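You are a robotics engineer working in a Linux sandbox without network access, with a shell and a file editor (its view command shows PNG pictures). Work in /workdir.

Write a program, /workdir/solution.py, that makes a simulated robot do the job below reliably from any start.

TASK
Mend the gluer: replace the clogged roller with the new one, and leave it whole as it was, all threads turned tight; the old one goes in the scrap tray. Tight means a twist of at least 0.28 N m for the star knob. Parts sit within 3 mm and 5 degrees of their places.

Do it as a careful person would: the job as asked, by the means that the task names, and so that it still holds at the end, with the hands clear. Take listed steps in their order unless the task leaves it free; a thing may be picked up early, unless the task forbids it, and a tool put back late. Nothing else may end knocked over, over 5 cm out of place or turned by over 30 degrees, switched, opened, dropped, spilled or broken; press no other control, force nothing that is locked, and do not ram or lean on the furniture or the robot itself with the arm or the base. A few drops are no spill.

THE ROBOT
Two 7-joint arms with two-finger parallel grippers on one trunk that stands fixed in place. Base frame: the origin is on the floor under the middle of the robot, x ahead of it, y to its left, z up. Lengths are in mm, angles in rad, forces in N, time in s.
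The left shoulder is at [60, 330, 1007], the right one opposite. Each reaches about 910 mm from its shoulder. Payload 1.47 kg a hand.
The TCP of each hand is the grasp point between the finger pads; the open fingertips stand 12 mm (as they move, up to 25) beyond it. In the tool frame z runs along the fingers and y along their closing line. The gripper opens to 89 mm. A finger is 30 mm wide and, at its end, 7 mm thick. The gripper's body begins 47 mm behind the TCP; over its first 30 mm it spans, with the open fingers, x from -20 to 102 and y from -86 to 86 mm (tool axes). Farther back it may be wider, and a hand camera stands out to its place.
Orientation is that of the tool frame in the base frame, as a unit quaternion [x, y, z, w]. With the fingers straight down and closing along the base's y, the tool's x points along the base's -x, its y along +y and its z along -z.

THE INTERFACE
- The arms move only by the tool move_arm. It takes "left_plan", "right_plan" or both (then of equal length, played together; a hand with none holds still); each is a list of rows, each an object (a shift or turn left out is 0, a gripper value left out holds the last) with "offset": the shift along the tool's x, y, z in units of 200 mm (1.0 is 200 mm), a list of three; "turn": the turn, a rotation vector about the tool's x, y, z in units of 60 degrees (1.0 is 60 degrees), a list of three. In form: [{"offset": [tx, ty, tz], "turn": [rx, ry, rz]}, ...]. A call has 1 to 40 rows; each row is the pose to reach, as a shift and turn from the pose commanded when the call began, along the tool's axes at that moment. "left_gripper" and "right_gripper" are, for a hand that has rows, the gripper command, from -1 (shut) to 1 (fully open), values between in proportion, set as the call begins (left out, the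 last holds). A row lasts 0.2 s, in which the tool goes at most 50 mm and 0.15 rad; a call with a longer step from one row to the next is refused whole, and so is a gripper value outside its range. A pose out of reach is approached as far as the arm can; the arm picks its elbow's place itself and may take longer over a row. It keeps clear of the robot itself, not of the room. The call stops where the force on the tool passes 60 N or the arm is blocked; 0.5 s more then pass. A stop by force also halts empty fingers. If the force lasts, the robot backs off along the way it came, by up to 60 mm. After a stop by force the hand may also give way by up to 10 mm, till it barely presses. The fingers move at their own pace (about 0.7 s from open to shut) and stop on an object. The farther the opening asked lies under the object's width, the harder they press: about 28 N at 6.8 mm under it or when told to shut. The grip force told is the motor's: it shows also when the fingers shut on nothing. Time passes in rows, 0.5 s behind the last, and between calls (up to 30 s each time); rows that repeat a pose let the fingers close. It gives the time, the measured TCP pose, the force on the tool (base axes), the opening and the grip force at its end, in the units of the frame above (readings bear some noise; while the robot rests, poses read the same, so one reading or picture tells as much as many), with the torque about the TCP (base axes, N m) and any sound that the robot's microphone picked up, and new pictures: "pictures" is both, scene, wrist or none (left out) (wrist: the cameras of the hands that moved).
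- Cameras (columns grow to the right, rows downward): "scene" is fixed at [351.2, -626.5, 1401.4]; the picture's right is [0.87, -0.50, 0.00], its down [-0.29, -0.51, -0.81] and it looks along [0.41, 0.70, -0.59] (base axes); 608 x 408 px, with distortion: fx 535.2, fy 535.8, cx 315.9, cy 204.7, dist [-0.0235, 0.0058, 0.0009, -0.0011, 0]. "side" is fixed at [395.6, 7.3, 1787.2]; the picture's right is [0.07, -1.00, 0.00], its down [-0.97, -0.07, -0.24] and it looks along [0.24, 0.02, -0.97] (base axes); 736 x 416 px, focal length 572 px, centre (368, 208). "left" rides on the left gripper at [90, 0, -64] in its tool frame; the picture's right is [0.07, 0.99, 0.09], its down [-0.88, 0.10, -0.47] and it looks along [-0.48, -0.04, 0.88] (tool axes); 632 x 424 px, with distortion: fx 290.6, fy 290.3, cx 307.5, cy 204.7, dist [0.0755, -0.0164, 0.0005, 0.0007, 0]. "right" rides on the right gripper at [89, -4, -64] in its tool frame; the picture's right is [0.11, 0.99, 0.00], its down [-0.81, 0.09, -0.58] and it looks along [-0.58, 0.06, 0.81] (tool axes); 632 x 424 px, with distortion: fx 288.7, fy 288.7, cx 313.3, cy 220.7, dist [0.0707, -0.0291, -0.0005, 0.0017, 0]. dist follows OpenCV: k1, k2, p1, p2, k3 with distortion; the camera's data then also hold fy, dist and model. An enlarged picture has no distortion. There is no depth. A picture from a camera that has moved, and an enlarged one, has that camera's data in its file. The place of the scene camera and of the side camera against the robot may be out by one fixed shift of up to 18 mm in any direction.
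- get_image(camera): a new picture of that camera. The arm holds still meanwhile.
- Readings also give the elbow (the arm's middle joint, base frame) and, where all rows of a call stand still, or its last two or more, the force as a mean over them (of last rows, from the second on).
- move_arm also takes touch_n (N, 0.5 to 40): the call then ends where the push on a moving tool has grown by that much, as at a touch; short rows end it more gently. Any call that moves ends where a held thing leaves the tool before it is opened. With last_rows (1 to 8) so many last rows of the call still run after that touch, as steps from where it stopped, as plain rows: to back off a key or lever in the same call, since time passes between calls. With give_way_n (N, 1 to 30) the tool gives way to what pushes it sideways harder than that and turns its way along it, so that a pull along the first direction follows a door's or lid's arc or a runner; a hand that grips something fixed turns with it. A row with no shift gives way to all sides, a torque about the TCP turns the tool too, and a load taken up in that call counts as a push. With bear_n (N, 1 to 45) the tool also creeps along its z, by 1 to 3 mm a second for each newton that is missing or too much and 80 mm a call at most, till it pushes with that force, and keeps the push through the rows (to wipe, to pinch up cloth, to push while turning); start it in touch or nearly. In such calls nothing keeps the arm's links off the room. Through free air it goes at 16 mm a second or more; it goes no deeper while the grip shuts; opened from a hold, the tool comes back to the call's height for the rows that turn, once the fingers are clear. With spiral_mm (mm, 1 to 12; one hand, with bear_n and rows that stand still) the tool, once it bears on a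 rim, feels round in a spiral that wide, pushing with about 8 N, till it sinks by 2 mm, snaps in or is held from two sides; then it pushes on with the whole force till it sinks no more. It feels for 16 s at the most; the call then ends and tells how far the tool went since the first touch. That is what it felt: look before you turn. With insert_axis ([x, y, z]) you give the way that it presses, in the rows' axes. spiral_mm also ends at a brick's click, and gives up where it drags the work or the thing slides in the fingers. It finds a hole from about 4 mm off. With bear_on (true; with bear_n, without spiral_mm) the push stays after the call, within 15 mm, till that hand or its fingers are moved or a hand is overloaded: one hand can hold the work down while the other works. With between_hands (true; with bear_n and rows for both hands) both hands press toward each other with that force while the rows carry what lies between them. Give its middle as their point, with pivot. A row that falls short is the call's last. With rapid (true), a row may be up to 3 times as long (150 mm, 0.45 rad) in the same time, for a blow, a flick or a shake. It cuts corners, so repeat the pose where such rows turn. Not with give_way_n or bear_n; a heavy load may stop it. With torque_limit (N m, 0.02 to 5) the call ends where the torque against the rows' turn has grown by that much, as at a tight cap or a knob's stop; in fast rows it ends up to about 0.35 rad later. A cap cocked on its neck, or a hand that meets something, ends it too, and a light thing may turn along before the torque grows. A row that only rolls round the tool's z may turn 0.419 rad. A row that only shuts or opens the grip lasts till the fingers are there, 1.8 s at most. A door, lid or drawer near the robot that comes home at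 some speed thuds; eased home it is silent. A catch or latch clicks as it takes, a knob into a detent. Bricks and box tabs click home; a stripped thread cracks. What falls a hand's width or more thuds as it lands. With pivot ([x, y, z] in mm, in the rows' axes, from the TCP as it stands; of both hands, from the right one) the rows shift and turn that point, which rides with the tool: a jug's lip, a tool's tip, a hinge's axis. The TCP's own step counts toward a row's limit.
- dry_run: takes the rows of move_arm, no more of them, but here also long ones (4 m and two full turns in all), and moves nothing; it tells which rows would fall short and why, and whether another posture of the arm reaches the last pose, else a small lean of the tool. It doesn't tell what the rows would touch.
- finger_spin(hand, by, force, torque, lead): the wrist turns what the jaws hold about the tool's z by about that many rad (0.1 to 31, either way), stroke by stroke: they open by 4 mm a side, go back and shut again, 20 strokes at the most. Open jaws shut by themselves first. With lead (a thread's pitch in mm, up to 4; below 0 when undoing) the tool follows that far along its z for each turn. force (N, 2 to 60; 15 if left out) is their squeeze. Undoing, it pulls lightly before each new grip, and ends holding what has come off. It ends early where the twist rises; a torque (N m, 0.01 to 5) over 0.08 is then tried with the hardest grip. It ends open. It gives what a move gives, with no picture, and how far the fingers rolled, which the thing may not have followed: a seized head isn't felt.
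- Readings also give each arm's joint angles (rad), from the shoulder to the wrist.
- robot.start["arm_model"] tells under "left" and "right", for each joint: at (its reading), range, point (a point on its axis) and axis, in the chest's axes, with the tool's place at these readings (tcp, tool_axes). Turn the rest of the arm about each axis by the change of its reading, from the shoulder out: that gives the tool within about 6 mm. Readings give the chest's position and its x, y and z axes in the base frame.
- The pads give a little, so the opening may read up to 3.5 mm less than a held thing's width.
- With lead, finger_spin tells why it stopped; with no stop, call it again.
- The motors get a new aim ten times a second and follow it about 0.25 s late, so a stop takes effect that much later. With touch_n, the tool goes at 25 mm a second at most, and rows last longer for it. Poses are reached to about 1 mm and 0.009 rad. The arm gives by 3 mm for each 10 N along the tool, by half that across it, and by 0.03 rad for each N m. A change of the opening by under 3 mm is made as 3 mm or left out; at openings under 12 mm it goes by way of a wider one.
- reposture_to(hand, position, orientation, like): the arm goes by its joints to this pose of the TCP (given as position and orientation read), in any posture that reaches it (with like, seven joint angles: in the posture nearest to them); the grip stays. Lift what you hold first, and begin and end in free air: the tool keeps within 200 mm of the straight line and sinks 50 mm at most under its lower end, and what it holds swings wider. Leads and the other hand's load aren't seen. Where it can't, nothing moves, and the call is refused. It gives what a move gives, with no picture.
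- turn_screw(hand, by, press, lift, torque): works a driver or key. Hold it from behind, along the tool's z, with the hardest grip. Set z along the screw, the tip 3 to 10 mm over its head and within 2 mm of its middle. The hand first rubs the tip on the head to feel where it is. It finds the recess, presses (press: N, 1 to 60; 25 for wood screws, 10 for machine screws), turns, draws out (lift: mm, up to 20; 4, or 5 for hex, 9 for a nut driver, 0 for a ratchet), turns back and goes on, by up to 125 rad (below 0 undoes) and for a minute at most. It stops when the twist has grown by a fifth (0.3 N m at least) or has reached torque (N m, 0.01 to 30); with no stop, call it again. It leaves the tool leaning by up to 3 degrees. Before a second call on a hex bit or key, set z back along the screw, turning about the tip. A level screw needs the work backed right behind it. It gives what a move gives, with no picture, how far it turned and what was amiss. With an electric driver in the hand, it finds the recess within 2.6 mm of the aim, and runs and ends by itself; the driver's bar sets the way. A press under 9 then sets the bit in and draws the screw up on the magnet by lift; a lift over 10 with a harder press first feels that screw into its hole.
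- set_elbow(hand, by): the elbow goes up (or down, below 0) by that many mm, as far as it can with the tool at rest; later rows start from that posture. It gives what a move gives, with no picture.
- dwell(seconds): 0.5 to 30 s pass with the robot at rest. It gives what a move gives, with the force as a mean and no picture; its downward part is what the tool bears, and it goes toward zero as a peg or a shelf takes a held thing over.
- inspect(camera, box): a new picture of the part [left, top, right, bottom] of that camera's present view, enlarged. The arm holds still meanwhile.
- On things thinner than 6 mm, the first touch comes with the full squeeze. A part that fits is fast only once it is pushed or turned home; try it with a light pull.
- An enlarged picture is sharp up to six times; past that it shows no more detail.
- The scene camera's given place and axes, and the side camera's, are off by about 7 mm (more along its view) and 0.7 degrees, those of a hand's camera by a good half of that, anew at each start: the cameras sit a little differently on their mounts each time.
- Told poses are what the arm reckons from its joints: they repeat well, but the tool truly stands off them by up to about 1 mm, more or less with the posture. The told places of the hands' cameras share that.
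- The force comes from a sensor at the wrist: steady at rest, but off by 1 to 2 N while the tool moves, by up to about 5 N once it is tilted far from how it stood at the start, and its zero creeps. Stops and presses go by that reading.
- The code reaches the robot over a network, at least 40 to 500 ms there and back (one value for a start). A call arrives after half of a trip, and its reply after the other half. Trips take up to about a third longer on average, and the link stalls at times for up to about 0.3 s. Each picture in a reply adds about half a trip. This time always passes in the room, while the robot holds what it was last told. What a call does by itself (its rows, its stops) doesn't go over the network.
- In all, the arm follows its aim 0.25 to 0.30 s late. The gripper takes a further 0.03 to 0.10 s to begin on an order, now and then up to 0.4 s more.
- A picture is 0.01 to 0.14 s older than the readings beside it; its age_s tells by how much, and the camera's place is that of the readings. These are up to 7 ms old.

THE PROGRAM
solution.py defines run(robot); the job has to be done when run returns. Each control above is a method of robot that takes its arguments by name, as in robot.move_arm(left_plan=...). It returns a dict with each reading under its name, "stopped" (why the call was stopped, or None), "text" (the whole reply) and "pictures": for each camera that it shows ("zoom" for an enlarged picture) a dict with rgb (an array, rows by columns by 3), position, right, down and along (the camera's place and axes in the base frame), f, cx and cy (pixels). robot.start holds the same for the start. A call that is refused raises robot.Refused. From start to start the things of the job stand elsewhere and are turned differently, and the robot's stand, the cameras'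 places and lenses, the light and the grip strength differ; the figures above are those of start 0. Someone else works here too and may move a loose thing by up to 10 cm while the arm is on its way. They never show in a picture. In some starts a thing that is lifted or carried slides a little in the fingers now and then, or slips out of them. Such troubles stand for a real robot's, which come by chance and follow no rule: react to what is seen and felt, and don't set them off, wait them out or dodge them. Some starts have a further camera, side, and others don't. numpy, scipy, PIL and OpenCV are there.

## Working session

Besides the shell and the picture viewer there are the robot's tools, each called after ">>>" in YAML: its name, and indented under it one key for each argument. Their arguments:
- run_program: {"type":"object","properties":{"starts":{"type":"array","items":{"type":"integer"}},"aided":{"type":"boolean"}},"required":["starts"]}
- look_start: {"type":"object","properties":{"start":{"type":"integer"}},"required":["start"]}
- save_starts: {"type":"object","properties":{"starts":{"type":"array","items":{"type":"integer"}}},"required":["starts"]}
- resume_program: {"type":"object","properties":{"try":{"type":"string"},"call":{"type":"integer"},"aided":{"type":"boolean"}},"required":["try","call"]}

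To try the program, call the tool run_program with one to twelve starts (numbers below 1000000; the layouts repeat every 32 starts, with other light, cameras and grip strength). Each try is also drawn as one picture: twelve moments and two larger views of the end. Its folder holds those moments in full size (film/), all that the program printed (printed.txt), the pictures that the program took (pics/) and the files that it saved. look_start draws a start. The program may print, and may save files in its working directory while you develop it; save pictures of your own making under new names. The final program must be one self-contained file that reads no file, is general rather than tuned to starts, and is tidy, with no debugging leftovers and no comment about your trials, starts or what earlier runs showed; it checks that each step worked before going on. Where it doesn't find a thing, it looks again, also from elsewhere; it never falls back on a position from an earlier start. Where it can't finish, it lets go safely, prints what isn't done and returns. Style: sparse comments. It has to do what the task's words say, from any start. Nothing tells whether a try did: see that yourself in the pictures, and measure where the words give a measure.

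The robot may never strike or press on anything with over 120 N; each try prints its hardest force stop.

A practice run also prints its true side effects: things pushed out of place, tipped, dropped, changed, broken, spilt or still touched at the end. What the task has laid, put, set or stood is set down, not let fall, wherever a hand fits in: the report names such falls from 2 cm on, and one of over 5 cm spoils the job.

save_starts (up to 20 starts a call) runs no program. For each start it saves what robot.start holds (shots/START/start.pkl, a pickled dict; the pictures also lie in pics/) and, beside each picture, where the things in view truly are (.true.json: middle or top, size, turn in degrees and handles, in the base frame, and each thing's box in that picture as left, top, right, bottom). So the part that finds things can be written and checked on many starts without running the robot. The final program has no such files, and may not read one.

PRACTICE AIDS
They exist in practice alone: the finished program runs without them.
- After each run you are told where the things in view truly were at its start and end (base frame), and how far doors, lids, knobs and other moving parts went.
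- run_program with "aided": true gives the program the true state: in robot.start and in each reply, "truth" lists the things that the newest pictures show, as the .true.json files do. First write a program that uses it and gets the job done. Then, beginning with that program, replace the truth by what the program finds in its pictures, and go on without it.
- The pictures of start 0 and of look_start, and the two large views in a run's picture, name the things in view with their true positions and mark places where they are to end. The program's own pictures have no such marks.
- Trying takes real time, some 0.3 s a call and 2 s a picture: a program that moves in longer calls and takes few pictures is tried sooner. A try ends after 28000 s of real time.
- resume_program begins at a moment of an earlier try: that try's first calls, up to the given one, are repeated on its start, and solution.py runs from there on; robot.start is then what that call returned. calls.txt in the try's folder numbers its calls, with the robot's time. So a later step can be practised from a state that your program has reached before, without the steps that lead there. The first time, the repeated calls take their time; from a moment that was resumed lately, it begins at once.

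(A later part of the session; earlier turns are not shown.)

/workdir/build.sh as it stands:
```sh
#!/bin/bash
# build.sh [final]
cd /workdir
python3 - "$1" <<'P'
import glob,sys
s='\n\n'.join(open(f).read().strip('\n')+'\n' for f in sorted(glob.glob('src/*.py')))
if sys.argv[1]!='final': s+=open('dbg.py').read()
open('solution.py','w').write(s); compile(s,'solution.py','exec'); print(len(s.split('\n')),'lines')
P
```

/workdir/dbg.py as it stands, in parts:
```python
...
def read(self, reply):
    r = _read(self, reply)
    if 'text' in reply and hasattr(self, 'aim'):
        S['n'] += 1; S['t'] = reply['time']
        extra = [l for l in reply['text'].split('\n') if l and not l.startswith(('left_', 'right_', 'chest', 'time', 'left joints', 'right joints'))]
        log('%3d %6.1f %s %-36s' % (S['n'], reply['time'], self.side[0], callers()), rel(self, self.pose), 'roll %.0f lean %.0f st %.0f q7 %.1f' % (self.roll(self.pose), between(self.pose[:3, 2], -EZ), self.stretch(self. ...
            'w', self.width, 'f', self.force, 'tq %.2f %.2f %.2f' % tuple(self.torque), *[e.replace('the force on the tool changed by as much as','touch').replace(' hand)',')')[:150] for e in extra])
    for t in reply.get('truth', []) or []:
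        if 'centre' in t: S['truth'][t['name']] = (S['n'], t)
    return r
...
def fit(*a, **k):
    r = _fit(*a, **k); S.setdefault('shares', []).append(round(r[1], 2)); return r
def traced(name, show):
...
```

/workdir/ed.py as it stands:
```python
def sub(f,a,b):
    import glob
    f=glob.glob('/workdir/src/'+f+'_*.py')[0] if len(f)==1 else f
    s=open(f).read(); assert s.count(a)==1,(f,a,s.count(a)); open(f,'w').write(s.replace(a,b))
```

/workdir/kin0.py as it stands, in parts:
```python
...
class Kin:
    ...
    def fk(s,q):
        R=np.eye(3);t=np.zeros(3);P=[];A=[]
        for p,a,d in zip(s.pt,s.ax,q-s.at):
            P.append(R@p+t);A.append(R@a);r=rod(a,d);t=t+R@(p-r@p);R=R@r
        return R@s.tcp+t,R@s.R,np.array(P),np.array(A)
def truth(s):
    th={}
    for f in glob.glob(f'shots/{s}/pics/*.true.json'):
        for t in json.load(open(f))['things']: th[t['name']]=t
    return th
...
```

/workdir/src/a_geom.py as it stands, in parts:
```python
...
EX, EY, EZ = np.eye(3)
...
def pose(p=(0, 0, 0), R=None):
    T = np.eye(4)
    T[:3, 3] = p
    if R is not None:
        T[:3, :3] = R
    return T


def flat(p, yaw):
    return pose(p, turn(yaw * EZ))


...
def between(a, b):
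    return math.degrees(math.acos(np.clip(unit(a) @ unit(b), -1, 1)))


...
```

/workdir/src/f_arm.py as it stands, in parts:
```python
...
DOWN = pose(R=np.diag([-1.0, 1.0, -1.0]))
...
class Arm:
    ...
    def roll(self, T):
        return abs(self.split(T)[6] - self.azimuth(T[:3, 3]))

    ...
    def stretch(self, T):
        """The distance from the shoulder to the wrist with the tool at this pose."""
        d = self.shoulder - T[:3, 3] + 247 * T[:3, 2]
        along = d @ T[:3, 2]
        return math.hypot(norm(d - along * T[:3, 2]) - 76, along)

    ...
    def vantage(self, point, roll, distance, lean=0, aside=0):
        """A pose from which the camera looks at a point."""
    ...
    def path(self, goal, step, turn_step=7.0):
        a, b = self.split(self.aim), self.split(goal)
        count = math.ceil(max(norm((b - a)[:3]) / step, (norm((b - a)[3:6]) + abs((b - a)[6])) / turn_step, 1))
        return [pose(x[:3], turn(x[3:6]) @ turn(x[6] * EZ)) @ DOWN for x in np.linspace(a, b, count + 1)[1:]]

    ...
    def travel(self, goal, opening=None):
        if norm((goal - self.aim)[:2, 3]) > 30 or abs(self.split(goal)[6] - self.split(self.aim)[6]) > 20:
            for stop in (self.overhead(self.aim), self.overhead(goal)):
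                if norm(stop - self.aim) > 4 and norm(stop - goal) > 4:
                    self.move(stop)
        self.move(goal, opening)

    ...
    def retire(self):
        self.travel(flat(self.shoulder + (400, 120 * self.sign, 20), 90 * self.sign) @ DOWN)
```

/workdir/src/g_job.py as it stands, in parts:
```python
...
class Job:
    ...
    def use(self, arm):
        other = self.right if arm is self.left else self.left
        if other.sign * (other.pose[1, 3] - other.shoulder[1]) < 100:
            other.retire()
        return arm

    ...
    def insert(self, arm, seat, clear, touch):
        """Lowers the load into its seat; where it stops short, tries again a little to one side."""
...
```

>>> run_program:
  starts: [0,1]
  aided: true

```text
start 0: the program ran to its end; ended at 508 s after 212 calls; force stops 0; side effects: none; picture: runs/017_start0/film.png
truly, at the start (base frame, mm): roller middle [696.0, -246.0, 768.0], turned -38.0 degrees; bearing yoke middle [635.0, 66.0, 822.0], turned -94.0 degrees; star knob middle [677.0, 63.0, 845.0], turned -130.0 degrees; clogged roller middle [614.0, 63.0, 806.0], turned -94.0 degrees; cem scrap top [660.0, 324.0, 744.0], turned -105.0 degrees; scrap tray middle [660.0, 324.0, 758.0], turned -105.0 degrees
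truly, at the end (base frame, mm): roller middle [576.0, -410.0, 760.0], turned -75.0 degrees; bearing yoke middle [765.0, 574.0, 748.0], turned 104.0 degrees; star knob middle [612.0, 540.0, 754.0], turned 45.0 degrees; clogged roller middle [659.0, 319.0, 765.0], turned -104.0 degrees; cem scrap top [660.0, 324.0, 744.0], turned -105.0 degrees; scrap tray middle [660.0, 324.0, 758.0], turned -105.0 degrees; roller cradle middle [689.0, -247.0, 758.0], turned -95.0 degrees
Stopped: the right arm does not reach its pose. Not done: fit the new roller, put the yoke back, turn the knob tight, check the gluer.

start 1: the program ran to its end; ended at 507 s after 221 calls; force stops 0; side effects: none; picture: runs/017_start1/film.png
truly, at the start (base frame, mm): roller middle [620.0, -176.0, 772.0], turned -57.0 degrees; bearing yoke middle [632.0, 93.0, 822.0], turned -91.0 degrees; star knob middle [674.0, 93.0, 844.0], turned -91.0 degrees; clogged roller middle [611.0, 88.0, 806.0], turned -91.0 degrees; cem scrap top [698.0, 393.0, 744.0], turned -99.0 degrees; roller cradle middle [621.0, -175.0, 758.0], turned -58.0 degrees
truly, at the end (base frame, mm): roller middle [592.0, -391.0, 760.0], turned -75.0 degrees; bearing yoke middle [627.0, 620.0, 748.0], turned -31.0 degrees; star knob middle [564.0, 259.0, 754.0], turned -15.0 degrees; clogged roller middle [699.0, 386.0, 765.0], turned -99.0 degrees; cem scrap top [698.0, 393.0, 744.0], turned -99.0 degrees; scrap tray middle [698.0, 393.0, 758.0], turned -99.0 degrees; roller cradle middle [621.0, -175.0, 758.0], turned -58.0 degrees
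Stopped: the right arm does not reach its pose. Not done: fit the new roller, put the yoke back, turn the knob tight, check the gluer.
```

```bash
cd /workdir && sed -n '/===== scrap/,$p' runs/017_start0/log.txt | cut -c1-215
```

```text
===== scrap_old_roller after call 144
145  379.6 l travel<search<scrap_old_roller       [ 59.  501.2  32.2] roll 265 lean 0 st 635 q7 1.3 w 49.5 f [-0.3  0.1 -1. ] tq 0.01 -0.04 0.00
146  385.2 l travel<search<scrap_old_roller       [ 32.1 337.8 108. ] roll 113 lean 0 st 580 q7 -1.2 w 88.8 f [-0.4  0.   0.3] tq 0.00 -0.07 0.01
147  388.0 l travel<search<scrap_old_roller       [ 20.  269.7 139. ] roll 50 lean 0 st 570 q7 -2.2 w 88.8 f [-0.1 -0.4  0.3] tq 0.07 -0.01 0.00
148  389.0 l look<search<scrap_old_roller         [ 20.1 269.7 138.8] roll 50 lean 0 st 570 q7 -2.2 w 88.8 f [-0.1 -0.3  0.3] tq 0.04 -0.02 0.01
149  392.6 l travel<search<scrap_old_roller       [ 20.5 269.4 137.6] roll 140 lean 0 st 574 q7 -0.7 w 88.8 f [-0.2 -0.3  0.3] tq 0.04 -0.01 0.00
150  393.5 l look<search<scrap_old_roller         [ 20.5 269.7 137.8] roll 140 lean 0 st 573 q7 -0.7 w 88.8 f [-0.2 -0.2  0.5] tq 0.03 -0.03 -0.01
      >> spot scrap tray True at [659.  324.9 759.6] yaw 75.8 tilt 0.3 ERR [-1.   0.9  1.6] 0.8 (tilt 0 age 0) [np.float64(0.06), np.float64(1.0), np.float64(1.0)] cpu 0.7
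151  396.9 l travel<pick<scrap_old_roller         [-20.5   0.4  84.3] roll 112 lean 0 st 557 q7 -1.1 w 88.8 f [-0.3  0.   0.3] tq 0.00 -0.05 0.00
152  398.4 l travel<pick<scrap_old_roller         [-21.    0.2  53.6] roll 112 lean 0 st 550 q7 -1.1 w 58.0 f [-0.4 -0.1  0.3] tq 0.02 -0.05 0.01
153  399.4 l look<pick<scrap_old_roller           [-20.9   0.2  53.9] roll 112 lean 0 st 550 q7 -1.1 w 58.0 f [-0.3 -0.1  0.3] tq 0.01 -0.04 0.01
      >> spot clogged roller True at [614.2  68.1 805.4] yaw -3.4 tilt 0.3 ERR [-0.1  0.1 -0.6] 0.6 (tilt 0 age 0) [np.float64(0.78), np.float64(0.58)] cpu 0.0
154  400.6 l pick<scrap_old_roller                [-20.3  -0.3  35.5] roll 112 lean 0 st 547 q7 -1.1 w 58.0 f [-0.4 -0.2  0.4] tq 0.03 -0.06 0.01
155  404.5 l lower<pick<scrap_old_roller          [-20.8  -0.3  -2.4] roll 112 lean 0 st 541 q7 -1.1 w 58.0 f [-0.2 -0.1  0.4] tq 0.02 -0.03 0.00
156  405.5 l look<pick<scrap_old_roller           [-20.9  -0.2  -2.5] roll 112 lean 0 st 541 q7 -1.1 w 58.0 f [-0.3 -0.1  0.3] tq 0.03 -0.04 0.00
      >> spot clogged roller True at [614.2  67.4 809.1] yaw -3.3 tilt 1.3 ERR [-0.2 -0.6  3.1] 0.7 (tilt 0 age 0) [np.float64(0.68), np.float64(0.59)] cpu 0.0
157  407.5 l shut<close_on<pick                   [-20.9  -0.1  -2.5] roll 112 lean 0 st 540 q7 -1.1 w 42.0 f [-0.3 -0.1  0.4] tq 0.09 -0.04 0.01
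158  409.9 l rise<pick<scrap_old_roller           [-20.8   0.   42.8] roll 112 lean 0 st 546 q7 -1.1 w 42.0 f [-0.1 -0.2 -0.2] tq 0.04 -0.02 0.00
159  410.9 l look<inspect_hold<pick               [-21.    0.2  42.2] roll 112 lean 0 st 547 q7 -1.1 w 42.0 f [-0.2 -0.2 -0.8] tq 0.03 -0.05 0.00
      >> inspect_hold clogged roller True hold [ 0.2 -0.  12.5] at [614.1  67.8 852.2] yaw -3.2 tilt 1.3 ERR [-0.3 -0.2  1.2] 0.8 (tilt 0 age 0) [np.float64(0.72)] cpu 0.1
160  412.2 l travel<lay_in_tray<scrap_old_roller  [-21.3  -0.1  84.1] roll 112 lean 0 st 556 q7 -1.1 w 42.0 f [-0.3  0.  -0.8] tq 0.01 -0.05 0.00
161  415.6 l travel<lay_in_tray<scrap_old_roller  [  8.9 259.6  65.3] roll 76 lean 1 st 540 q7 -1.8 w 42.0 f [-0.4 -0.2 -0.9] tq 0.03 -0.06 0.00
162  417.4 l look<inspect_hold<lay_in_tray        [  8.9 259.6  65.3] roll 76 lean 1 st 540 q7 -1.8 w 42.0 f [-0.4 -0.1 -0.8] tq 0.03 -0.08 0.00
      >> inspect_hold clogged roller True hold [-0.   0.2 12.7] at [658.8 325.  875.1] yaw -14.0 tilt 1.1 ERR [-0.5  0.1  1.1] 1.0 (tilt 1 age 0) [np.float64(0.81)] cpu 0.1
163  418.6 l look<lay_in_tray<scrap_old_roller    [  8.9 259.6  65.3] roll 76 lean 1 st 540 q7 -1.8 w 42.0 f [-0.4 -0.1 -0.8] tq 0.04 -0.05 0.00
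      >> spot scrap tray True at [659.3 325.  757.2] yaw 75.7 tilt 0.4 ERR [-0.7  1.  -0.8] 0.7 (tilt 0 age 0) [np.float64(1.0)] cpu 0.0
164  420.2 l set_down<lay_in_tray<scrap_old_roller [  9.8 260.    1.4] roll 76 lean 2 st 529 q7 -1.8 w 42.0 f [-0.3 -0.1 -0.5] tq 0.02 -0.06 0.01
165  422.9 l lower<set_down<lay_in_tray           [  9.  260.1 -37.5] roll 76 lean 2 st 526 q7 -1.8 w 42.0 f [-0.4 -0.2 -0.7] tq 0.04 -0.07 0.00
166  425.2 l lower<set_down<lay_in_tray           [  9.2 259.9 -42. ] roll 76 lean 2 st 526 q7 -1.8 w 42.0 f [-0.2 -0.2  0.5] tq 0.10 -0.07 0.00 stopped in row 8 (left): touch was asked; the commanded pose now lies 
167  426.8 l release<set_down<lay_in_tray         [  9.2 259.9 -42. ] roll 76 lean 2 st 526 q7 -1.8 w 58.0 f [-0.3 -0.2  0.3] tq 0.03 -0.04 0.01
168  428.6 l rise<set_down<lay_in_tray            [  9.  260.8  12.9] roll 76 lean 2 st 531 q7 -1.8 w 58.0 f [-0.3  0.   0.2] tq 0.01 -0.04 -0.01
169  429.8 l travel<search<is_in_tray             [  9.3 260.1  63.7] roll 76 lean 2 st 541 q7 -1.8 w 57.5 f [-0.4 -0.2 -0.3] tq 0.04 -0.05 0.00
170  431.6 l travel<search<is_in_tray             [  9.7 260.2 138.6] roll 50 lean 0 st 561 q7 -2.2 w 88.8 f [-0.1  0.   0.4] tq 0.00 -0.02 0.00
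171  432.5 l look<search<is_in_tray               [  9.3 259.7 138.7] roll 50 lean 0 st 560 q7 -2.2 w 88.8 f [-0.4 -0.1  0.3] tq 0.04 -0.06 0.00
172  436.1 l travel<search<is_in_tray             [  9.7 259.4 138.8] roll 140 lean 0 st 563 q7 -0.7 w 88.8 f [-0.5 -0.1  0.4] tq 0.02 -0.07 0.00
173  437.1 l look<search<is_in_tray               [  9.8 259.6 138.8] roll 140 lean 0 st 563 q7 -0.7 w 88.8 f [-0.5 -0.1  0.4] tq 0.03 -0.08 0.00
      >> spot scrap tray True at [659.1 324.8 759.4] yaw 75.7 tilt 0.3 ERR [-0.9  0.8  1.4] 0.7 (tilt 0 age 0) [np.float64(1.0)] cpu 0.0
174  440.7 l travel<search<is_in_tray             [  8.2 259.6 137.6] roll 50 lean 0 st 560 q7 -2.2 w 88.8 f [-0.3 -0.2  0.2] tq 0.04 -0.05 0.00
175  441.7 l look<search<is_in_tray               [  8.2 259.9 137.8] roll 50 lean 0 st 560 q7 -2.2 w 88.8 f [-0.3 -0.1  0.4] tq 0.00 -0.05 -0.01
176  445.2 l travel<search<is_in_tray             [  9.2 259.9 138.3] roll 140 lean 0 st 560 q7 -0.7 w 88.8 f [-0.3 -0.1  0.4] tq 0.02 -0.04 0.00
177  446.2 l look<search<is_in_tray               [  9.2 259.8 138.1] roll 140 lean 0 st 560 q7 -0.7 w 88.8 f [-0.3 -0.   0.3] tq 0.01 -0.05 0.00
      >> spot clogged roller True at [659.8 324.8 765.4] yaw -13.6 tilt 0.2 ERR [-0.4  0.9  0.4] 0.4 (tilt 2 age 0) [np.float64(0.84), np.float64(0.64)] cpu 0.1
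===== fit_new_roller after call 177
178  449.0 l travel<retire<use                    [-197.8  372.7  204. ] roll 73 lean 0 st 433 q7 -1.8 w 88.8 f [-0.5  0.5  0.4] tq -0.04 -0.06 0.00
179  451.4 r travel<search<fit_new_roller         [  20.9 -300.7  136.3] roll 50 lean 1 st 545 q7 -1.8 w 88.8 f [ 0.4 -0.4  0. ] tq 0.05 0.06 -0.01
180  452.4 r look<search<fit_new_roller           [  20.6 -300.2  136.9] roll 50 lean 0 st 545 q7 -1.8 w 88.8 f [-0.  -0.5 -0.2] tq 0.08 -0.01 -0.01
181  455.9 r travel<search<fit_new_roller         [  20.6 -300.3  138. ] roll 140 lean 0 st 543 q7 -0.4 w 88.8 f [ 0.4 -0.2 -0.1] tq 0.03 0.07 0.00
182  456.9 r look<search<fit_new_roller           [  20.6 -300.4  137.8] roll 140 lean 0 st 543 q7 -0.4 w 88.8 f [ 0.3 -0.4 -0.2] tq 0.07 0.03 -0.01
      >> spot new roller True at [ 691.3 -243.9  768.4] yaw 52.0 tilt 0.3 ERR [-0.8 -1.   0.4] -0.0 (tilt 15 age 0) [np.float64(0.09), np.float64(0.07), np.float64(0.8), np.float64(0.68), np.float64(0.8), np.float64
183  461.3 r travel<pick<put_back                 [  79.7 -303.5   42.7] roll 46 lean 0 st 572 q7 -1.9 w 88.8 f [ 0.6 -0.5 -0.2] tq 0.05 0.08 -0.01
184  462.3 r travel<pick<put_back                 [  79.7 -304.3   16.8] roll 46 lean 0 st 568 q7 -1.9 w 58.0 f [-0.2  0.2 -0.2] tq -0.04 0.00 -0.01
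185  463.3 r look<pick<put_back                   [  79.2 -305.1   15.6] roll 46 lean 0 st 567 q7 -1.9 w 58.0 f [-0.1 -0.1 -0.2] tq -0.01 -0.02 0.00
      >> spot new roller True at [ 691.7 -243.4  768.6] yaw 52.0 tilt 0.5 ERR [-0.3 -0.5  0.6] 0.0 (tilt 15 age 0) [np.float64(0.81), np.float64(0.66)] cpu 0.0
186  464.5 r pick<put_back<fit_new_roller         [  79.4 -304.3   -1.6] roll 46 lean 0 st 566 q7 -1.9 w 58.0 f [ 0.1  0.  -0.7] tq 0.00 0.00 -0.01
187  468.5 r lower<pick<put_back                  [  79.4 -304.7  -40.3] roll 46 lean 0 st 563 q7 -1.9 w 58.0 f [ 0.2 -0.6 -0.3] tq 0.09 0.04 0.00
188  469.5 r look<pick<put_back                   [  79.7 -304.7  -40.1] roll 46 lean 0 st 563 q7 -1.9 w 58.0 f [ 0.2 -0.8 -0.3] tq 0.09 0.06 0.00
      >> spot new roller True at [ 691.  -243.1  769.5] yaw 51.9 tilt 1.1 ERR [-1.  -0.2  1.5] -0.1 (tilt 15 age 0) [np.float64(0.74), np.float64(0.53)] cpu 0.0
189  471.7 r shut<close_on<pick                   [  79.6 -304.3  -39.9] roll 46 lean 0 st 563 q7 -1.9 w 40.5 f [ 0.1 -0.4 -0.1] tq 0.02 -0.01 0.00
190  473.2 r rise<pick<put_back                   [  79.3 -304.9    5. ] roll 46 lean 0 st 566 q7 -1.9 w 40.5 f [ 0.2 -0.6 -1.5] tq 0.07 0.05 -0.01
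191  474.2 r look<inspect_hold<pick               [  79.1 -304.6    5. ] roll 46 lean 0 st 566 q7 -1.9 w 40.5 f [ 0.  -0.4 -1.5] tq 0.03 0.04 -0.01
      >> inspect_hold new roller True hold [ 0.9  0.4 13.4] at [ 690.5 -243.   814.3] yaw 52.0 tilt 1.6 ERR [-0.5 -0.1  1.3] 0.0 (tilt 15 age 0) [np.float64(0.84)] cpu 0.1
192  475.6 r travel<insert<put_back               [  79.5 -304.3   42.3] roll 46 lean 0 st 572 q7 -1.9 w 40.5 f [ 0.3 -0.2 -1.7] tq 0.03 0.06 0.00
193  478.4 r travel<insert<put_back               [ -1.4 -60.3  75.8] roll 114 lean 1 st 604 q7 -0.7 w 40.5 f [-0.3  0.  -1.7] tq -0.01 -0.04 0.01 right hand out of reach, approached as far as the arm can: row 9 (ro
194  479.3 r travel<insert<put_back               [ -1.7 -59.2  75.3] roll 114 lean 1 st 604 q7 -0.7 w 40.5 f [ 0.  -0.3 -1.7] tq 0.04 0.00 0.00 right hand out of reach, approached as far as the arm can: row 1 (row 
195  480.3 r look<inspect_hold<insert             [ -1.8 -59.1  75.3] roll 114 lean 1 st 604 q7 -0.7 w 40.5 f [-0.1 -0.4 -1.6] tq 0.03 0.03 -0.01
      >> inspect_hold new roller True hold [ 0.6 -0.1 13.4] at [628.7   7.4 884.6] yaw 6.3 tilt 0.5 ERR [0.4 0.5 0.6] -0.7 (tilt 15 age 0) [np.float64(0.83)] cpu 0.1
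196  481.5 r settle<insert<put_back               [ -1.9 -57.7  73.6] roll 115 lean 1 st 604 q7 -0.7 w 40.5 f [ 0.1 -0.6 -1.6] tq 0.09 0.04 0.00 right hand out of reach, approached as far as the arm can: row 1 (row 
197  482.5 r settle<insert<put_back               [ -2.8 -57.6  71.6] roll 116 lean 1 st 603 q7 -0.6 w 40.5 f [-0.1 -0.5 -1.6] tq 0.06 0.00 0.00 right hand out of reach, approached as far as the arm can: row 1 (row 
198  483.5 r settle<insert<put_back               [ -3.  -56.1  69.3] roll 116 lean 0 st 601 q7 -0.6 w 40.5 f [ 0.1 -0.3 -1.4] tq 0.03 0.02 -0.01 right hand out of reach, approached as far as the arm can: row 1 (row
199  484.4 r settle<insert<put_back               [ -3.  -54.8  68.7] roll 117 lean 0 st 602 q7 -0.6 w 40.5 f [ 0.1 -0.6 -2. ] tq 0.07 0.03 -0.01 right hand out of reach, approached as far as the arm can: row 1 (row
      >> places new roller margin 0 20 cpu 0.1
200  485.6 r travel<park<withdraw                 [ -1.7 -57.5  76.7] roll 117 lean 0 st 603 q7 -0.6 w 40.5 f [-0.4  0.1 -1.6] tq -0.03 -0.04 -0.01 right hand out of reach, approached as far as the arm can: row 1 (r
201  489.1 r travel<park<withdraw                 [ -25.7 -472.7   35. ] roll 67 lean 1 st 451 q7 -1.2 w 40.5 f [ 0.3 -0.2 -1.5] tq 0.03 0.06 -0.01
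202  490.1 r look<inspect_hold<park               [ -25.3 -473.3   34.7] roll 67 lean 1 st 451 q7 -1.2 w 40.5 f [ 0.5 -0.2 -1.6] tq 0.01 0.12 -0.01
      >> inspect_hold new roller True hold [ 0.7 -0.1 13.6] at [ 574.  -403.8  843.8] yaw 14.8 tilt 0.2 ERR [0.3 0.3 0.8] -0.2 (tilt 15 age 0) [np.float64(0.82)] cpu 0.1
203  491.5 r set_down<park<withdraw               [ -24.9 -473.4   -1.3] roll 67 lean 1 st 445 q7 -1.2 w 40.5 f [-0.2 -0.1 -1.7] tq 0.01 -0.01 0.00
204  494.3 r lower<set_down<park                  [ -24.5 -473.9  -39.2] roll 66 lean 1 st 443 q7 -1.2 w 40.5 f [ 0.3 -0.4 -1.3] tq 0.05 0.07 0.00
205  497.3 r lower<set_down<park                  [ -24.9 -474.2  -47.1] roll 66 lean 1 st 442 q7 -1.2 w 40.5 f [ 0.1 -0.5  0.3] tq 0.07 0.05 0.00 stopped in row 11 (right): touch was asked; the commanded pose now l
206  498.9 r release<set_down<park                [ -24.9 -474.2  -47.1] roll 66 lean 1 st 442 q7 -1.2 w 57.5 f [ 0.2 -0.3 -0.1] tq 0.02 0.02 0.00
207  500.7 r rise<set_down<park                   [ -24.5 -474.1    8.1] roll 66 lean 1 st 447 q7 -1.2 w 57.5 f [-0.1 -0.2 -1.1] tq 0.02 0.01 0.01
208  502.1 r release<withdraw                     [ -24.7 -473.6    8.2] roll 66 lean 1 st 447 q7 -1.2 w 60.5 f [ 0.2 -0.2 -0.4] tq 0.02 0.06 0.00
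209  503.0 r travel<retire<withdraw               [ -24.4 -473.9   34.7] roll 66 lean 1 st 452 q7 -1.2 w 60.5 f [ 0.  -0.4 -0.5] tq 0.05 0.01 -0.01
210  505.2 r travel<retire<withdraw               [-135.3 -526.7  205.4] roll 74 lean 0 st 436 q7 -1.0 w 60.5 f [ 0.5 -0.5 -0.7] tq 0.07 0.10 0.00
211  506.6 l release<withdraw                     [-196.9  372.4  204.4] roll 73 lean 0 st 434 q7 -1.8 w 88.8 f [-0.3 -0.1  0.3] tq 0.03 -0.04 0.00
212  507.5 l travel<retire<withdraw               [-196.9  372.4  204.4] roll 73 lean 0 st 434 q7 -1.8 w 88.8 f [-0.3 -0.1  0.3] tq 0.03 -0.06 0.00
calls 212 pictures 38 sim 507.5 real 386
```

```bash
cd /workdir && grep -E '^19[3-4]' runs/017_start0/log.txt; sed -n 190,196p runs/017_start0/calls.txt | cut -c1-600; grep -n "out of reach" runs/017_start1/log.txt | head -3 | cut -c1-330; grep -n "out of reach" runs/017_start0/log.txt | head -3 | cut -c1-330; cat kin0.py
```

```text
193  478.4 r travel<insert<put_back               [ -1.4 -60.3  75.8] roll 114 lean 1 st 604 q7 -0.7 w 40.5 f [-0.3  0.  -1.7] tq -0.01 -0.04 0.01 right hand out of reach, approached as far as the arm can: row 9 (row 9: joint 1 at its end (1 is at the shoulder); short by 5.0 mm and 0.017 rad)
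194  479.3 r travel<insert<put_back               [ -1.7 -59.2  75.3] roll 114 lean 1 st 604 q7 -0.7 w 40.5 f [ 0.  -0.3 -1.7] tq 0.04 0.00 0.00 right hand out of reach, approached as far as the arm can: row 1 (row 1: joint 1 at its end (1 is at the shoulder); short by 24.0 mm and 0.052 rad)
190 473.2 s move_arm
191 474.2 s move_arm
192 475.6 s move_arm
193 478.4 s move_arm
194 479.3 s move_arm
195 480.3 s move_arm
196 481.5 s move_arm
250:202  480.1 r travel<insert<put_back               [-18.  -74.3  79. ] roll 114 lean 1 st 596 q7 -0.7 w 40.8 f [ 0.3  0.  -3.4] tq 0.02 0.06 -0.01 right hand out of reach, approached as far as the arm can: row 7 (row 7: joint 1 at its end (1 is at the shoulder); short by 15.0 mm and 0.035 rad)
251:203  481.0 r travel<insert<put_back               [-17.7 -74.2  78.3] roll 115 lean 1 st 597 q7 -0.6 w 40.8 f [ 0.3 -0.4 -3.5] tq 0.07 0.06 -0.01 right hand out of reach, approached as far as the arm can: row 1 (row 1: joint 1 at its end (1 is at the shoulder); short by 29.0 mm and 0.052 rad)
254:205  483.0 r settle<insert<put_back               [-18.2 -73.1  76.8] roll 115 lean 1 st 597 q7 -0.6 w 40.8 f [ 0.2 -0.6 -4.1] tq 0.09 0.05 -0.01 right hand out of reach, approached as far as the arm can: row 1 (row 1: joint 1 at its end (1 is at the shoulder); short by 29.0 mm and 0.052 rad)
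239:193  478.4 r travel<insert<put_back               [ -1.4 -60.3  75.8] roll 114 lean 1 st 604 q7 -0.7 w 40.5 f [-0.3  0.  -1.7] tq -0.01 -0.04 0.01 right hand out of reach, approached as far as the arm can: row 9 (row 9: joint 1 at its end (1 is at the shoulder); short by 5.0 mm and 0.017 rad)
240:194  479.3 r travel<insert<put_back               [ -1.7 -59.2  75.3] roll 114 lean 1 st 604 q7 -0.7 w 40.5 f [ 0.  -0.3 -1.7] tq 0.04 0.00 0.00 right hand out of reach, approached as far as the arm can: row 1 (row 1: joint 1 at its end (1 is at the shoulder); short by 24.0 mm and 0.052 rad)
243:196  481.5 r settle<insert<put_back               [ -1.9 -57.7  73.6] roll 115 lean 1 st 604 q7 -0.7 w 40.5 f [ 0.1 -0.6 -1.6] tq 0.09 0.04 0.00 right hand out of reach, approached as far as the arm can: row 1 (row 1: joint 1 at its end (1 is at the shoulder); short by 24.0 mm and 0.052 rad)
import numpy as np,pickle,json,glob
from scipy.spatial.transform import Rotation as Rot
from lib0 import *
def rod(a,t):
    K=np.array([[0,-a[2],a[1]],[a[2],0,-a[0]],[-a[1],a[0],0]]); return np.eye(3)+np.sin(t)*K+(1-np.cos(t))*K@K
class Kin:
    def __init__(s,start,side):
        m=start['arm_model'][side]; s.at=np.array(m['at']); s.rng=np.array(m['range']); c=np.array(start['chest position'])
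        s.pt=np.array(m['point'])+c; s.ax=np.array([unit(a) for a in m['axis']]); s.tcp=np.array(m['tcp'])+c; s.R=np.array(m['tool_axes']).T
    def fk(s,q):
        R=np.eye(3);t=np.zeros(3);P=[];A=[]
        for p,a,d in zip(s.pt,s.ax,q-s.at):
            P.append(R@p+t);A.append(R@a);r=rod(a,d);t=t+R@(p-r@p);R=R@r
        return R@s.tcp+t,R@s.R,np.array(P),np.array(A)
def truth(s):
    th={}
    for f in glob.glob(f'shots/{s}/pics/*.true.json'):
        for t in json.load(open(f))['things']: th[t['name']]=t
    return th
if __name__=='__main__':
    np.set_printoptions(precision=3,suppress=True)
    st=pickle.load(open('shots/0/start.pkl','rb'))
    for side in('left','right'):
        k=Kin(st,side); p,R,P,A=k.fk(np.zeros(7)); print(side,p,R,P,A,sep='\n')
    k=Kin(st,'right'); print(k.fk(np.array([-0.576,1.491,1.801,1.253,-1.567,1.813,-1.761]))[:2])
    for s in range(32):
        T=truth(s); o=[]
        for n in('star knob','clogged roller','roller','cem scrap'):
            c=np.array(T[n].get('centre',T[n].get('top')),float)
            for sh in([60,330,1007],[60,-330,1007]):
                d=c+[0,0,247]-sh; o.append(np.hypot(np.hypot(d[0],d[1])-76,d[2]))
        print(s,' | '.join('%4.0f %4.0f'%(o[i],o[i+1]) for i in range(0,8,2)))
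```

View /workdir/runs/017_start0/film.png

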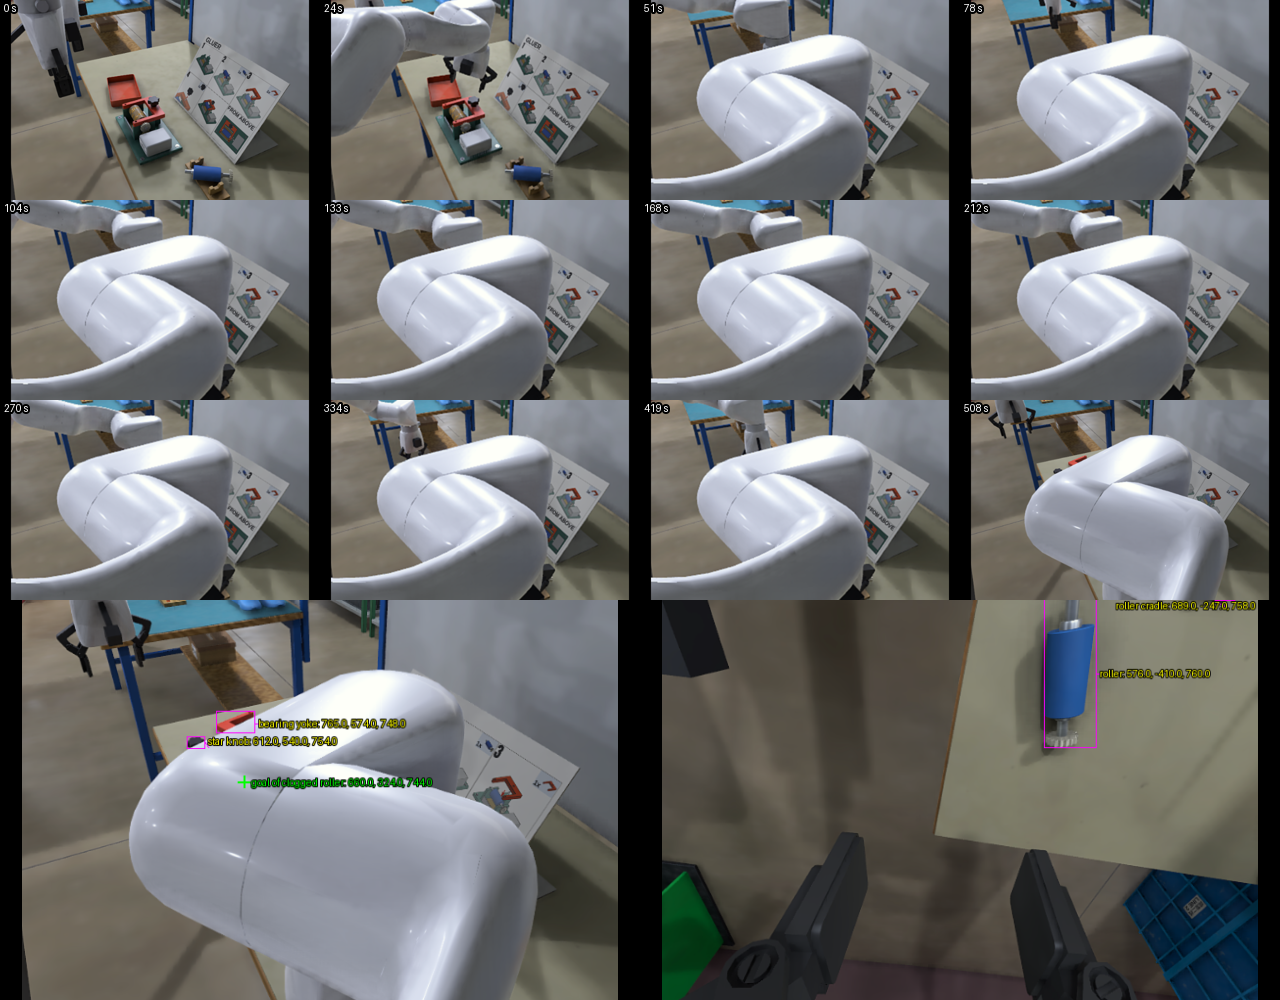

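```bash
cd /workdir && python3 - <<'E'
from kin0 import *
np.set_printoptions(precision=3,suppress=True)
st=pickle.load(open('shots/0/start.pkl','rb'))
for side in('left','right'):
    k=Kin(st,side); p,R,P,A=k.fk(np.zeros(7)); print(side,p); print(np.c_[P,A,k.rng])
E
python3 - <<'E'
import sys; sys.path.insert(0,'/workdir')
from ed import sub
sub('/workdir/dbg.py',"""'roll %.0f lean %.0f st %.0f q7 %.1f' % (self.roll(self.pose), between(self.pose[:3, 2], -EZ), self.stretch(self.pose), reply[self.side + '_joint angles'][6]),""","""'r%.0f l%.0f s%.0f q' % (self.roll(self.pose), between(self.pose[:3, 2], -EZ), self.stretch(self.pose)), ' '.join('%.1f' % q for q in reply[self.side + '_joint angles']),""")
sub('/workdir/dbg.py',"append(round(r[1], 2))","append(round(float(r[1]), 2))")
E
grep -E '^ *[0-9]+ +[0-9.]+ r ' runs/017_start0/log.txt | head -24 | cut -c1-110
```

```text
left [ -41.053  329.88  1889.278]
[[  60.     329.9   1007.       0.       0.      -1.      -3.054    3.054]
 [  60.     329.9   1007.       0.       1.       0.      -2.025    2.059]
 [  60.006  329.864 1299.992   -0.       0.      -1.      -3.054    3.054]
 [ 112.547  329.903 1299.967    0.       1.      -0.      -0.052    3.159]
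 [  35.004  329.848 1642.475   -0.      -0.      -1.      -3.054    3.054]
 [  35.004  329.848 1642.475    0.       1.      -0.      -1.658    3.107]
 [ -41.01   329.888 1739.578   -0.      -0.      -1.      -3.054    3.054]]
right [ -40.923 -330.13  1889.338]
[[  60.    -330.1   1007.       0.       0.       1.      -3.054    3.054]
 [  60.    -330.1   1007.       0.       1.       0.      -2.025    2.059]
 [  60.026 -330.062 1299.993    0.      -0.       1.      -3.054    3.054]
 [ 112.533 -330.131 1300.016    0.       1.       0.      -0.052    3.159]
 [  35.066 -330.129 1642.541    0.      -0.       1.      -3.054    3.054]
 [  35.066 -330.129 1642.541    0.       1.       0.      -1.658    3.107]
 [ -40.901 -330.115 1739.538   -0.      -0.       1.      -3.054    3.054]]
  2    4.1 r unfold<find_gluer<prepare            [ 500.4 -250.8 1030.1] roll 20 lean 0 st 459 q7 -2.8 w 88.8 
  7   13.6 r travel<calibrate<prepare             [-42.3 -34.  117.6] roll 30 lean 25 st 487 q7 -2.6 w 88.8 f 
  8   14.6 r look<calibrate<prepare               [-42.8 -33.8 117.5] roll 30 lean 25 st 487 q7 -2.6 w 88.8 f 
  9   18.2 r travel<calibrate<prepare             [ -9.5  -6.7 109.7] roll 100 lean 6 st 607 q7 -1.5 w 88.8 f 
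 10   19.2 r look<calibrate<prepare               [ -9.3  -6.8 109.5] roll 100 lean 6 st 607 q7 -1.5 w 88.8 f 
 11   22.9 r travel<calibrate<prepare             [ 11.3 -37.5 134.4] roll 168 lean 16 st 616 q7 -0.4 w 88.8 f
 12   23.9 r look<calibrate<prepare               [ 11.  -37.1 134.3] roll 168 lean 16 st 616 q7 -0.4 w 88.8 f
 13   27.4 r travel<calibrate<prepare             [ -9.3  -7.4 119. ] roll 240 lean 6 st 609 q7 0.9 w 88.8 f [
 14   28.4 r look<calibrate<prepare               [ -9.4  -7.5 118.9] roll 240 lean 6 st 609 q7 0.9 w 88.8 f [
 15   31.7 r travel<calibrate<prepare             [-29.3  16.1 115.2] roll 307 lean 16 st 613 q7 2.1 w 88.8 f 
 16   32.7 r look<calibrate<prepare               [-29.4  16.1 115.4] roll 307 lean 16 st 613 q7 2.1 w 88.8 f 
 17   39.0 r travel<retire<use                    [-119.8 -449.7  191.8] roll 110 lean 2 st 423 q7 -0.8 w 88.8
 18   40.6 r travel<retire<use                    [-134.  -527.7  205.3] roll 73 lean 0 st 436 q7 -1.4 w 88.8 
179  451.4 r travel<search<fit_new_roller         [  20.9 -300.7  136.3] roll 50 lean 1 st 545 q7 -1.8 w 88.8 
180  452.4 r look<search<fit_new_roller           [  20.6 -300.2  136.9] roll 50 lean 0 st 545 q7 -1.8 w 88.8 
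181  455.9 r travel<search<fit_new_roller         [  20.6 -300.3  138. ] roll 140 lean 0 st 543 q7 -0.4 w 88.8
182  456.9 r look<search<fit_new_roller           [  20.6 -300.4  137.8] roll 140 lean 0 st 543 q7 -0.4 w 88.8
183  461.3 r travel<pick<put_back                 [  79.7 -303.5   42.7] roll 46 lean 0 st 572 q7 -1.9 w 88.8 
184  462.3 r travel<pick<put_back                 [  79.7 -304.3   16.8] roll 46 lean 0 st 568 q7 -1.9 w 58.0 
185  463.3 r look<pick<put_back                   [  79.2 -305.1   15.6] roll 46 lean 0 st 567 q7 -1.9 w 58.0 
186  464.5 r pick<put_back<fit_new_roller         [  79.4 -304.3   -1.6] roll 46 lean 0 st 566 q7 -1.9 w 58.0 
187  468.5 r lower<pick<put_back                  [  79.4 -304.7  -40.3] roll 46 lean 0 st 563 q7 -1.9 w 58.0 
188  469.5 r look<pick<put_back                   [  79.7 -304.7  -40.1] roll 46 lean 0 st 563 q7 -1.9 w 58.0 
189  471.7 r shut<close_on<pick                   [  79.6 -304.3  -39.9] roll 46 lean 0 st 563 q7 -1.9 w 40.5 
```

```bash
cd /workdir && python3 - <<'E'
from ed import sub
sub('f','''        self.travel(flat(self.shoulder + (400, 120 * self.sign, 20), 90 * self.sign) @ DOWN)''','''        point = np.r_[self.shoulder[:2] + (520, 230 * self.sign), self.gluer[2, 3] + 140]
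        self.travel(self.vantage(point, self.roll(self.aim), 0))''')
sub('g','''other.shoulder[1]) < 100:''','''other.shoulder[1]) < 220:''')
E
./build.sh; python3 - <<'E'
import sys; sys.path.insert(0,'/workdir')
from kin0 import *
for s in range(32):
    T=truth(s); print(s,T['bearing yoke']['centre'],T['bearing yoke']['yaw']+90,end=' | ')
E
```

```text
1370 lines
0 [635.0, 66.0, 822.0] -4.0 | 1 [632.0, 93.0, 822.0] -1.0 | 2 [655.0, 69.0, 823.0] 2.0 | 3 [652.0, -1.0, 818.0] 4.0 | 4 [620.0, 174.0, 818.0] 6.0 | 5 [647.0, 83.0, 825.0] 3.0 | 6 [645.0, 143.0, 821.0] 3.0 | 7 [638.0, 108.0, 823.0] -3.0 | 8 [605.0, 138.0, 813.0] 3.0 | 9 [627.0, -23.0, 817.0] -5.0 | 10 [637.0, 92.0, 829.0] 2.0 | 11 [637.0, 63.0, 818.0] 0.0 | 12 [628.0, 57.0, 815.0] 3.0 | 13 [696.0, 123.0, 818.0] 1.0 | 14 [643.0, 16.0, 823.0] 1.0 | 15 [659.0, -29.0, 829.0] 2.0 | 16 [623.0, -54.0, 826.0] -3.0 | 17 [683.0, -52.0, 822.0] -2.0 | 18 [660.0, -10.0, 815.0] -4.0 | 19 [652.0, 146.0, 825.0] 6.0 | 20 [604.0, 198.0, 829.0] 7.0 | 21 [625.0, 103.0, 830.0] 5.0 | 22 [642.0, -83.0, 812.0] -5.0 | 23 [623.0, 41.0, 819.0] 3.0 | 24 [631.0, 165.0, 816.0] 3.0 | 25 [645.0, 171.0, 813.0] 4.0 | 26 [661.0, -7.0, 826.0] -6.0 | 27 [603.0, 185.0, 830.0] 5.0 | 28 [634.0, -104.0, 831.0] -6.0 | 29 [635.0, 186.0, 812.0] 7.0 | 30 [648.0, 21.0, 830.0] 1.0 | 31 [621.0, -70.0, 823.0] -4.0 | 
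```

>>> run_program:
  starts: [0,2]
  aided: true

```text
start 0: the program ran to its end; ended at 468 s after 182 calls; force stops 0; side effects: none; picture: runs/018_start0/film.png
truly, at the start (base frame, mm): roller middle [696.0, -246.0, 768.0], turned -38.0 degrees; bearing yoke middle [635.0, 66.0, 822.0], turned -94.0 degrees; star knob middle [677.0, 63.0, 845.0], turned -130.0 degrees; clogged roller middle [614.0, 63.0, 806.0], turned -94.0 degrees; cem scrap top [660.0, 324.0, 744.0], turned -105.0 degrees; scrap tray middle [660.0, 324.0, 758.0], turned -105.0 degrees
truly, at the end (base frame, mm): roller middle [696.0, -246.0, 768.0], turned -38.0 degrees; bearing yoke middle [680.0, 565.0, 748.0], turned -129.0 degrees; star knob middle [645.0, 597.0, 757.0], turned 48.0 degrees; clogged roller middle [614.0, 63.0, 806.0], turned -94.0 degrees; cem scrap top [660.0, 324.0, 744.0], turned -105.0 degrees; scrap tray middle [660.0, 324.0, 758.0], turned -105.0 degrees; roller cradle middle [689.0, -246.0, 758.0], turned -95.0 degrees
Stopped: there is no free place for the yoke. Not done: take the yoke off, scrap the clogged roller, fit the new roller, put the yoke back, turn the knob tight, check the gluer.
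While withdrawing: there is no free place for the yoke.

start 2: the program ran to its end; ended at 916 s after 375 calls; force stops 0; side effects: none; picture: runs/018_start2/film.png
truly, at the start (base frame, mm): roller middle [702.0, -299.0, 769.0], turned -137.0 degrees; bearing yoke middle [655.0, 69.0, 823.0], turned -88.0 degrees; star knob middle [697.0, 71.0, 845.0], turned -88.0 degrees; clogged roller middle [635.0, 64.0, 807.0], turned -88.0 degrees; cem scrap top [662.0, 371.0, 745.0], turned -94.0 degrees; roller cradle middle [709.0, -292.0, 759.0], turned -36.0 degrees
truly, at the end (base frame, mm): roller middle [635.0, 65.0, 807.0], turned -88.0 degrees; bearing yoke middle [655.0, 69.0, 823.0], turned -88.0 degrees; star knob middle [697.0, 71.0, 845.0], turned -160.0 degrees; clogged roller middle [662.0, 366.0, 766.0], turned -94.0 degrees; cem scrap top [662.0, 371.0, 745.0], turned -94.0 degrees; scrap tray middle [662.0, 371.0, 759.0], turned -94.0 degrees; roller cradle middle [709.0, -292.0, 759.0], turned -36.0 degrees
The knob is tight at 0.80 N m.
The gluer is mended.
```

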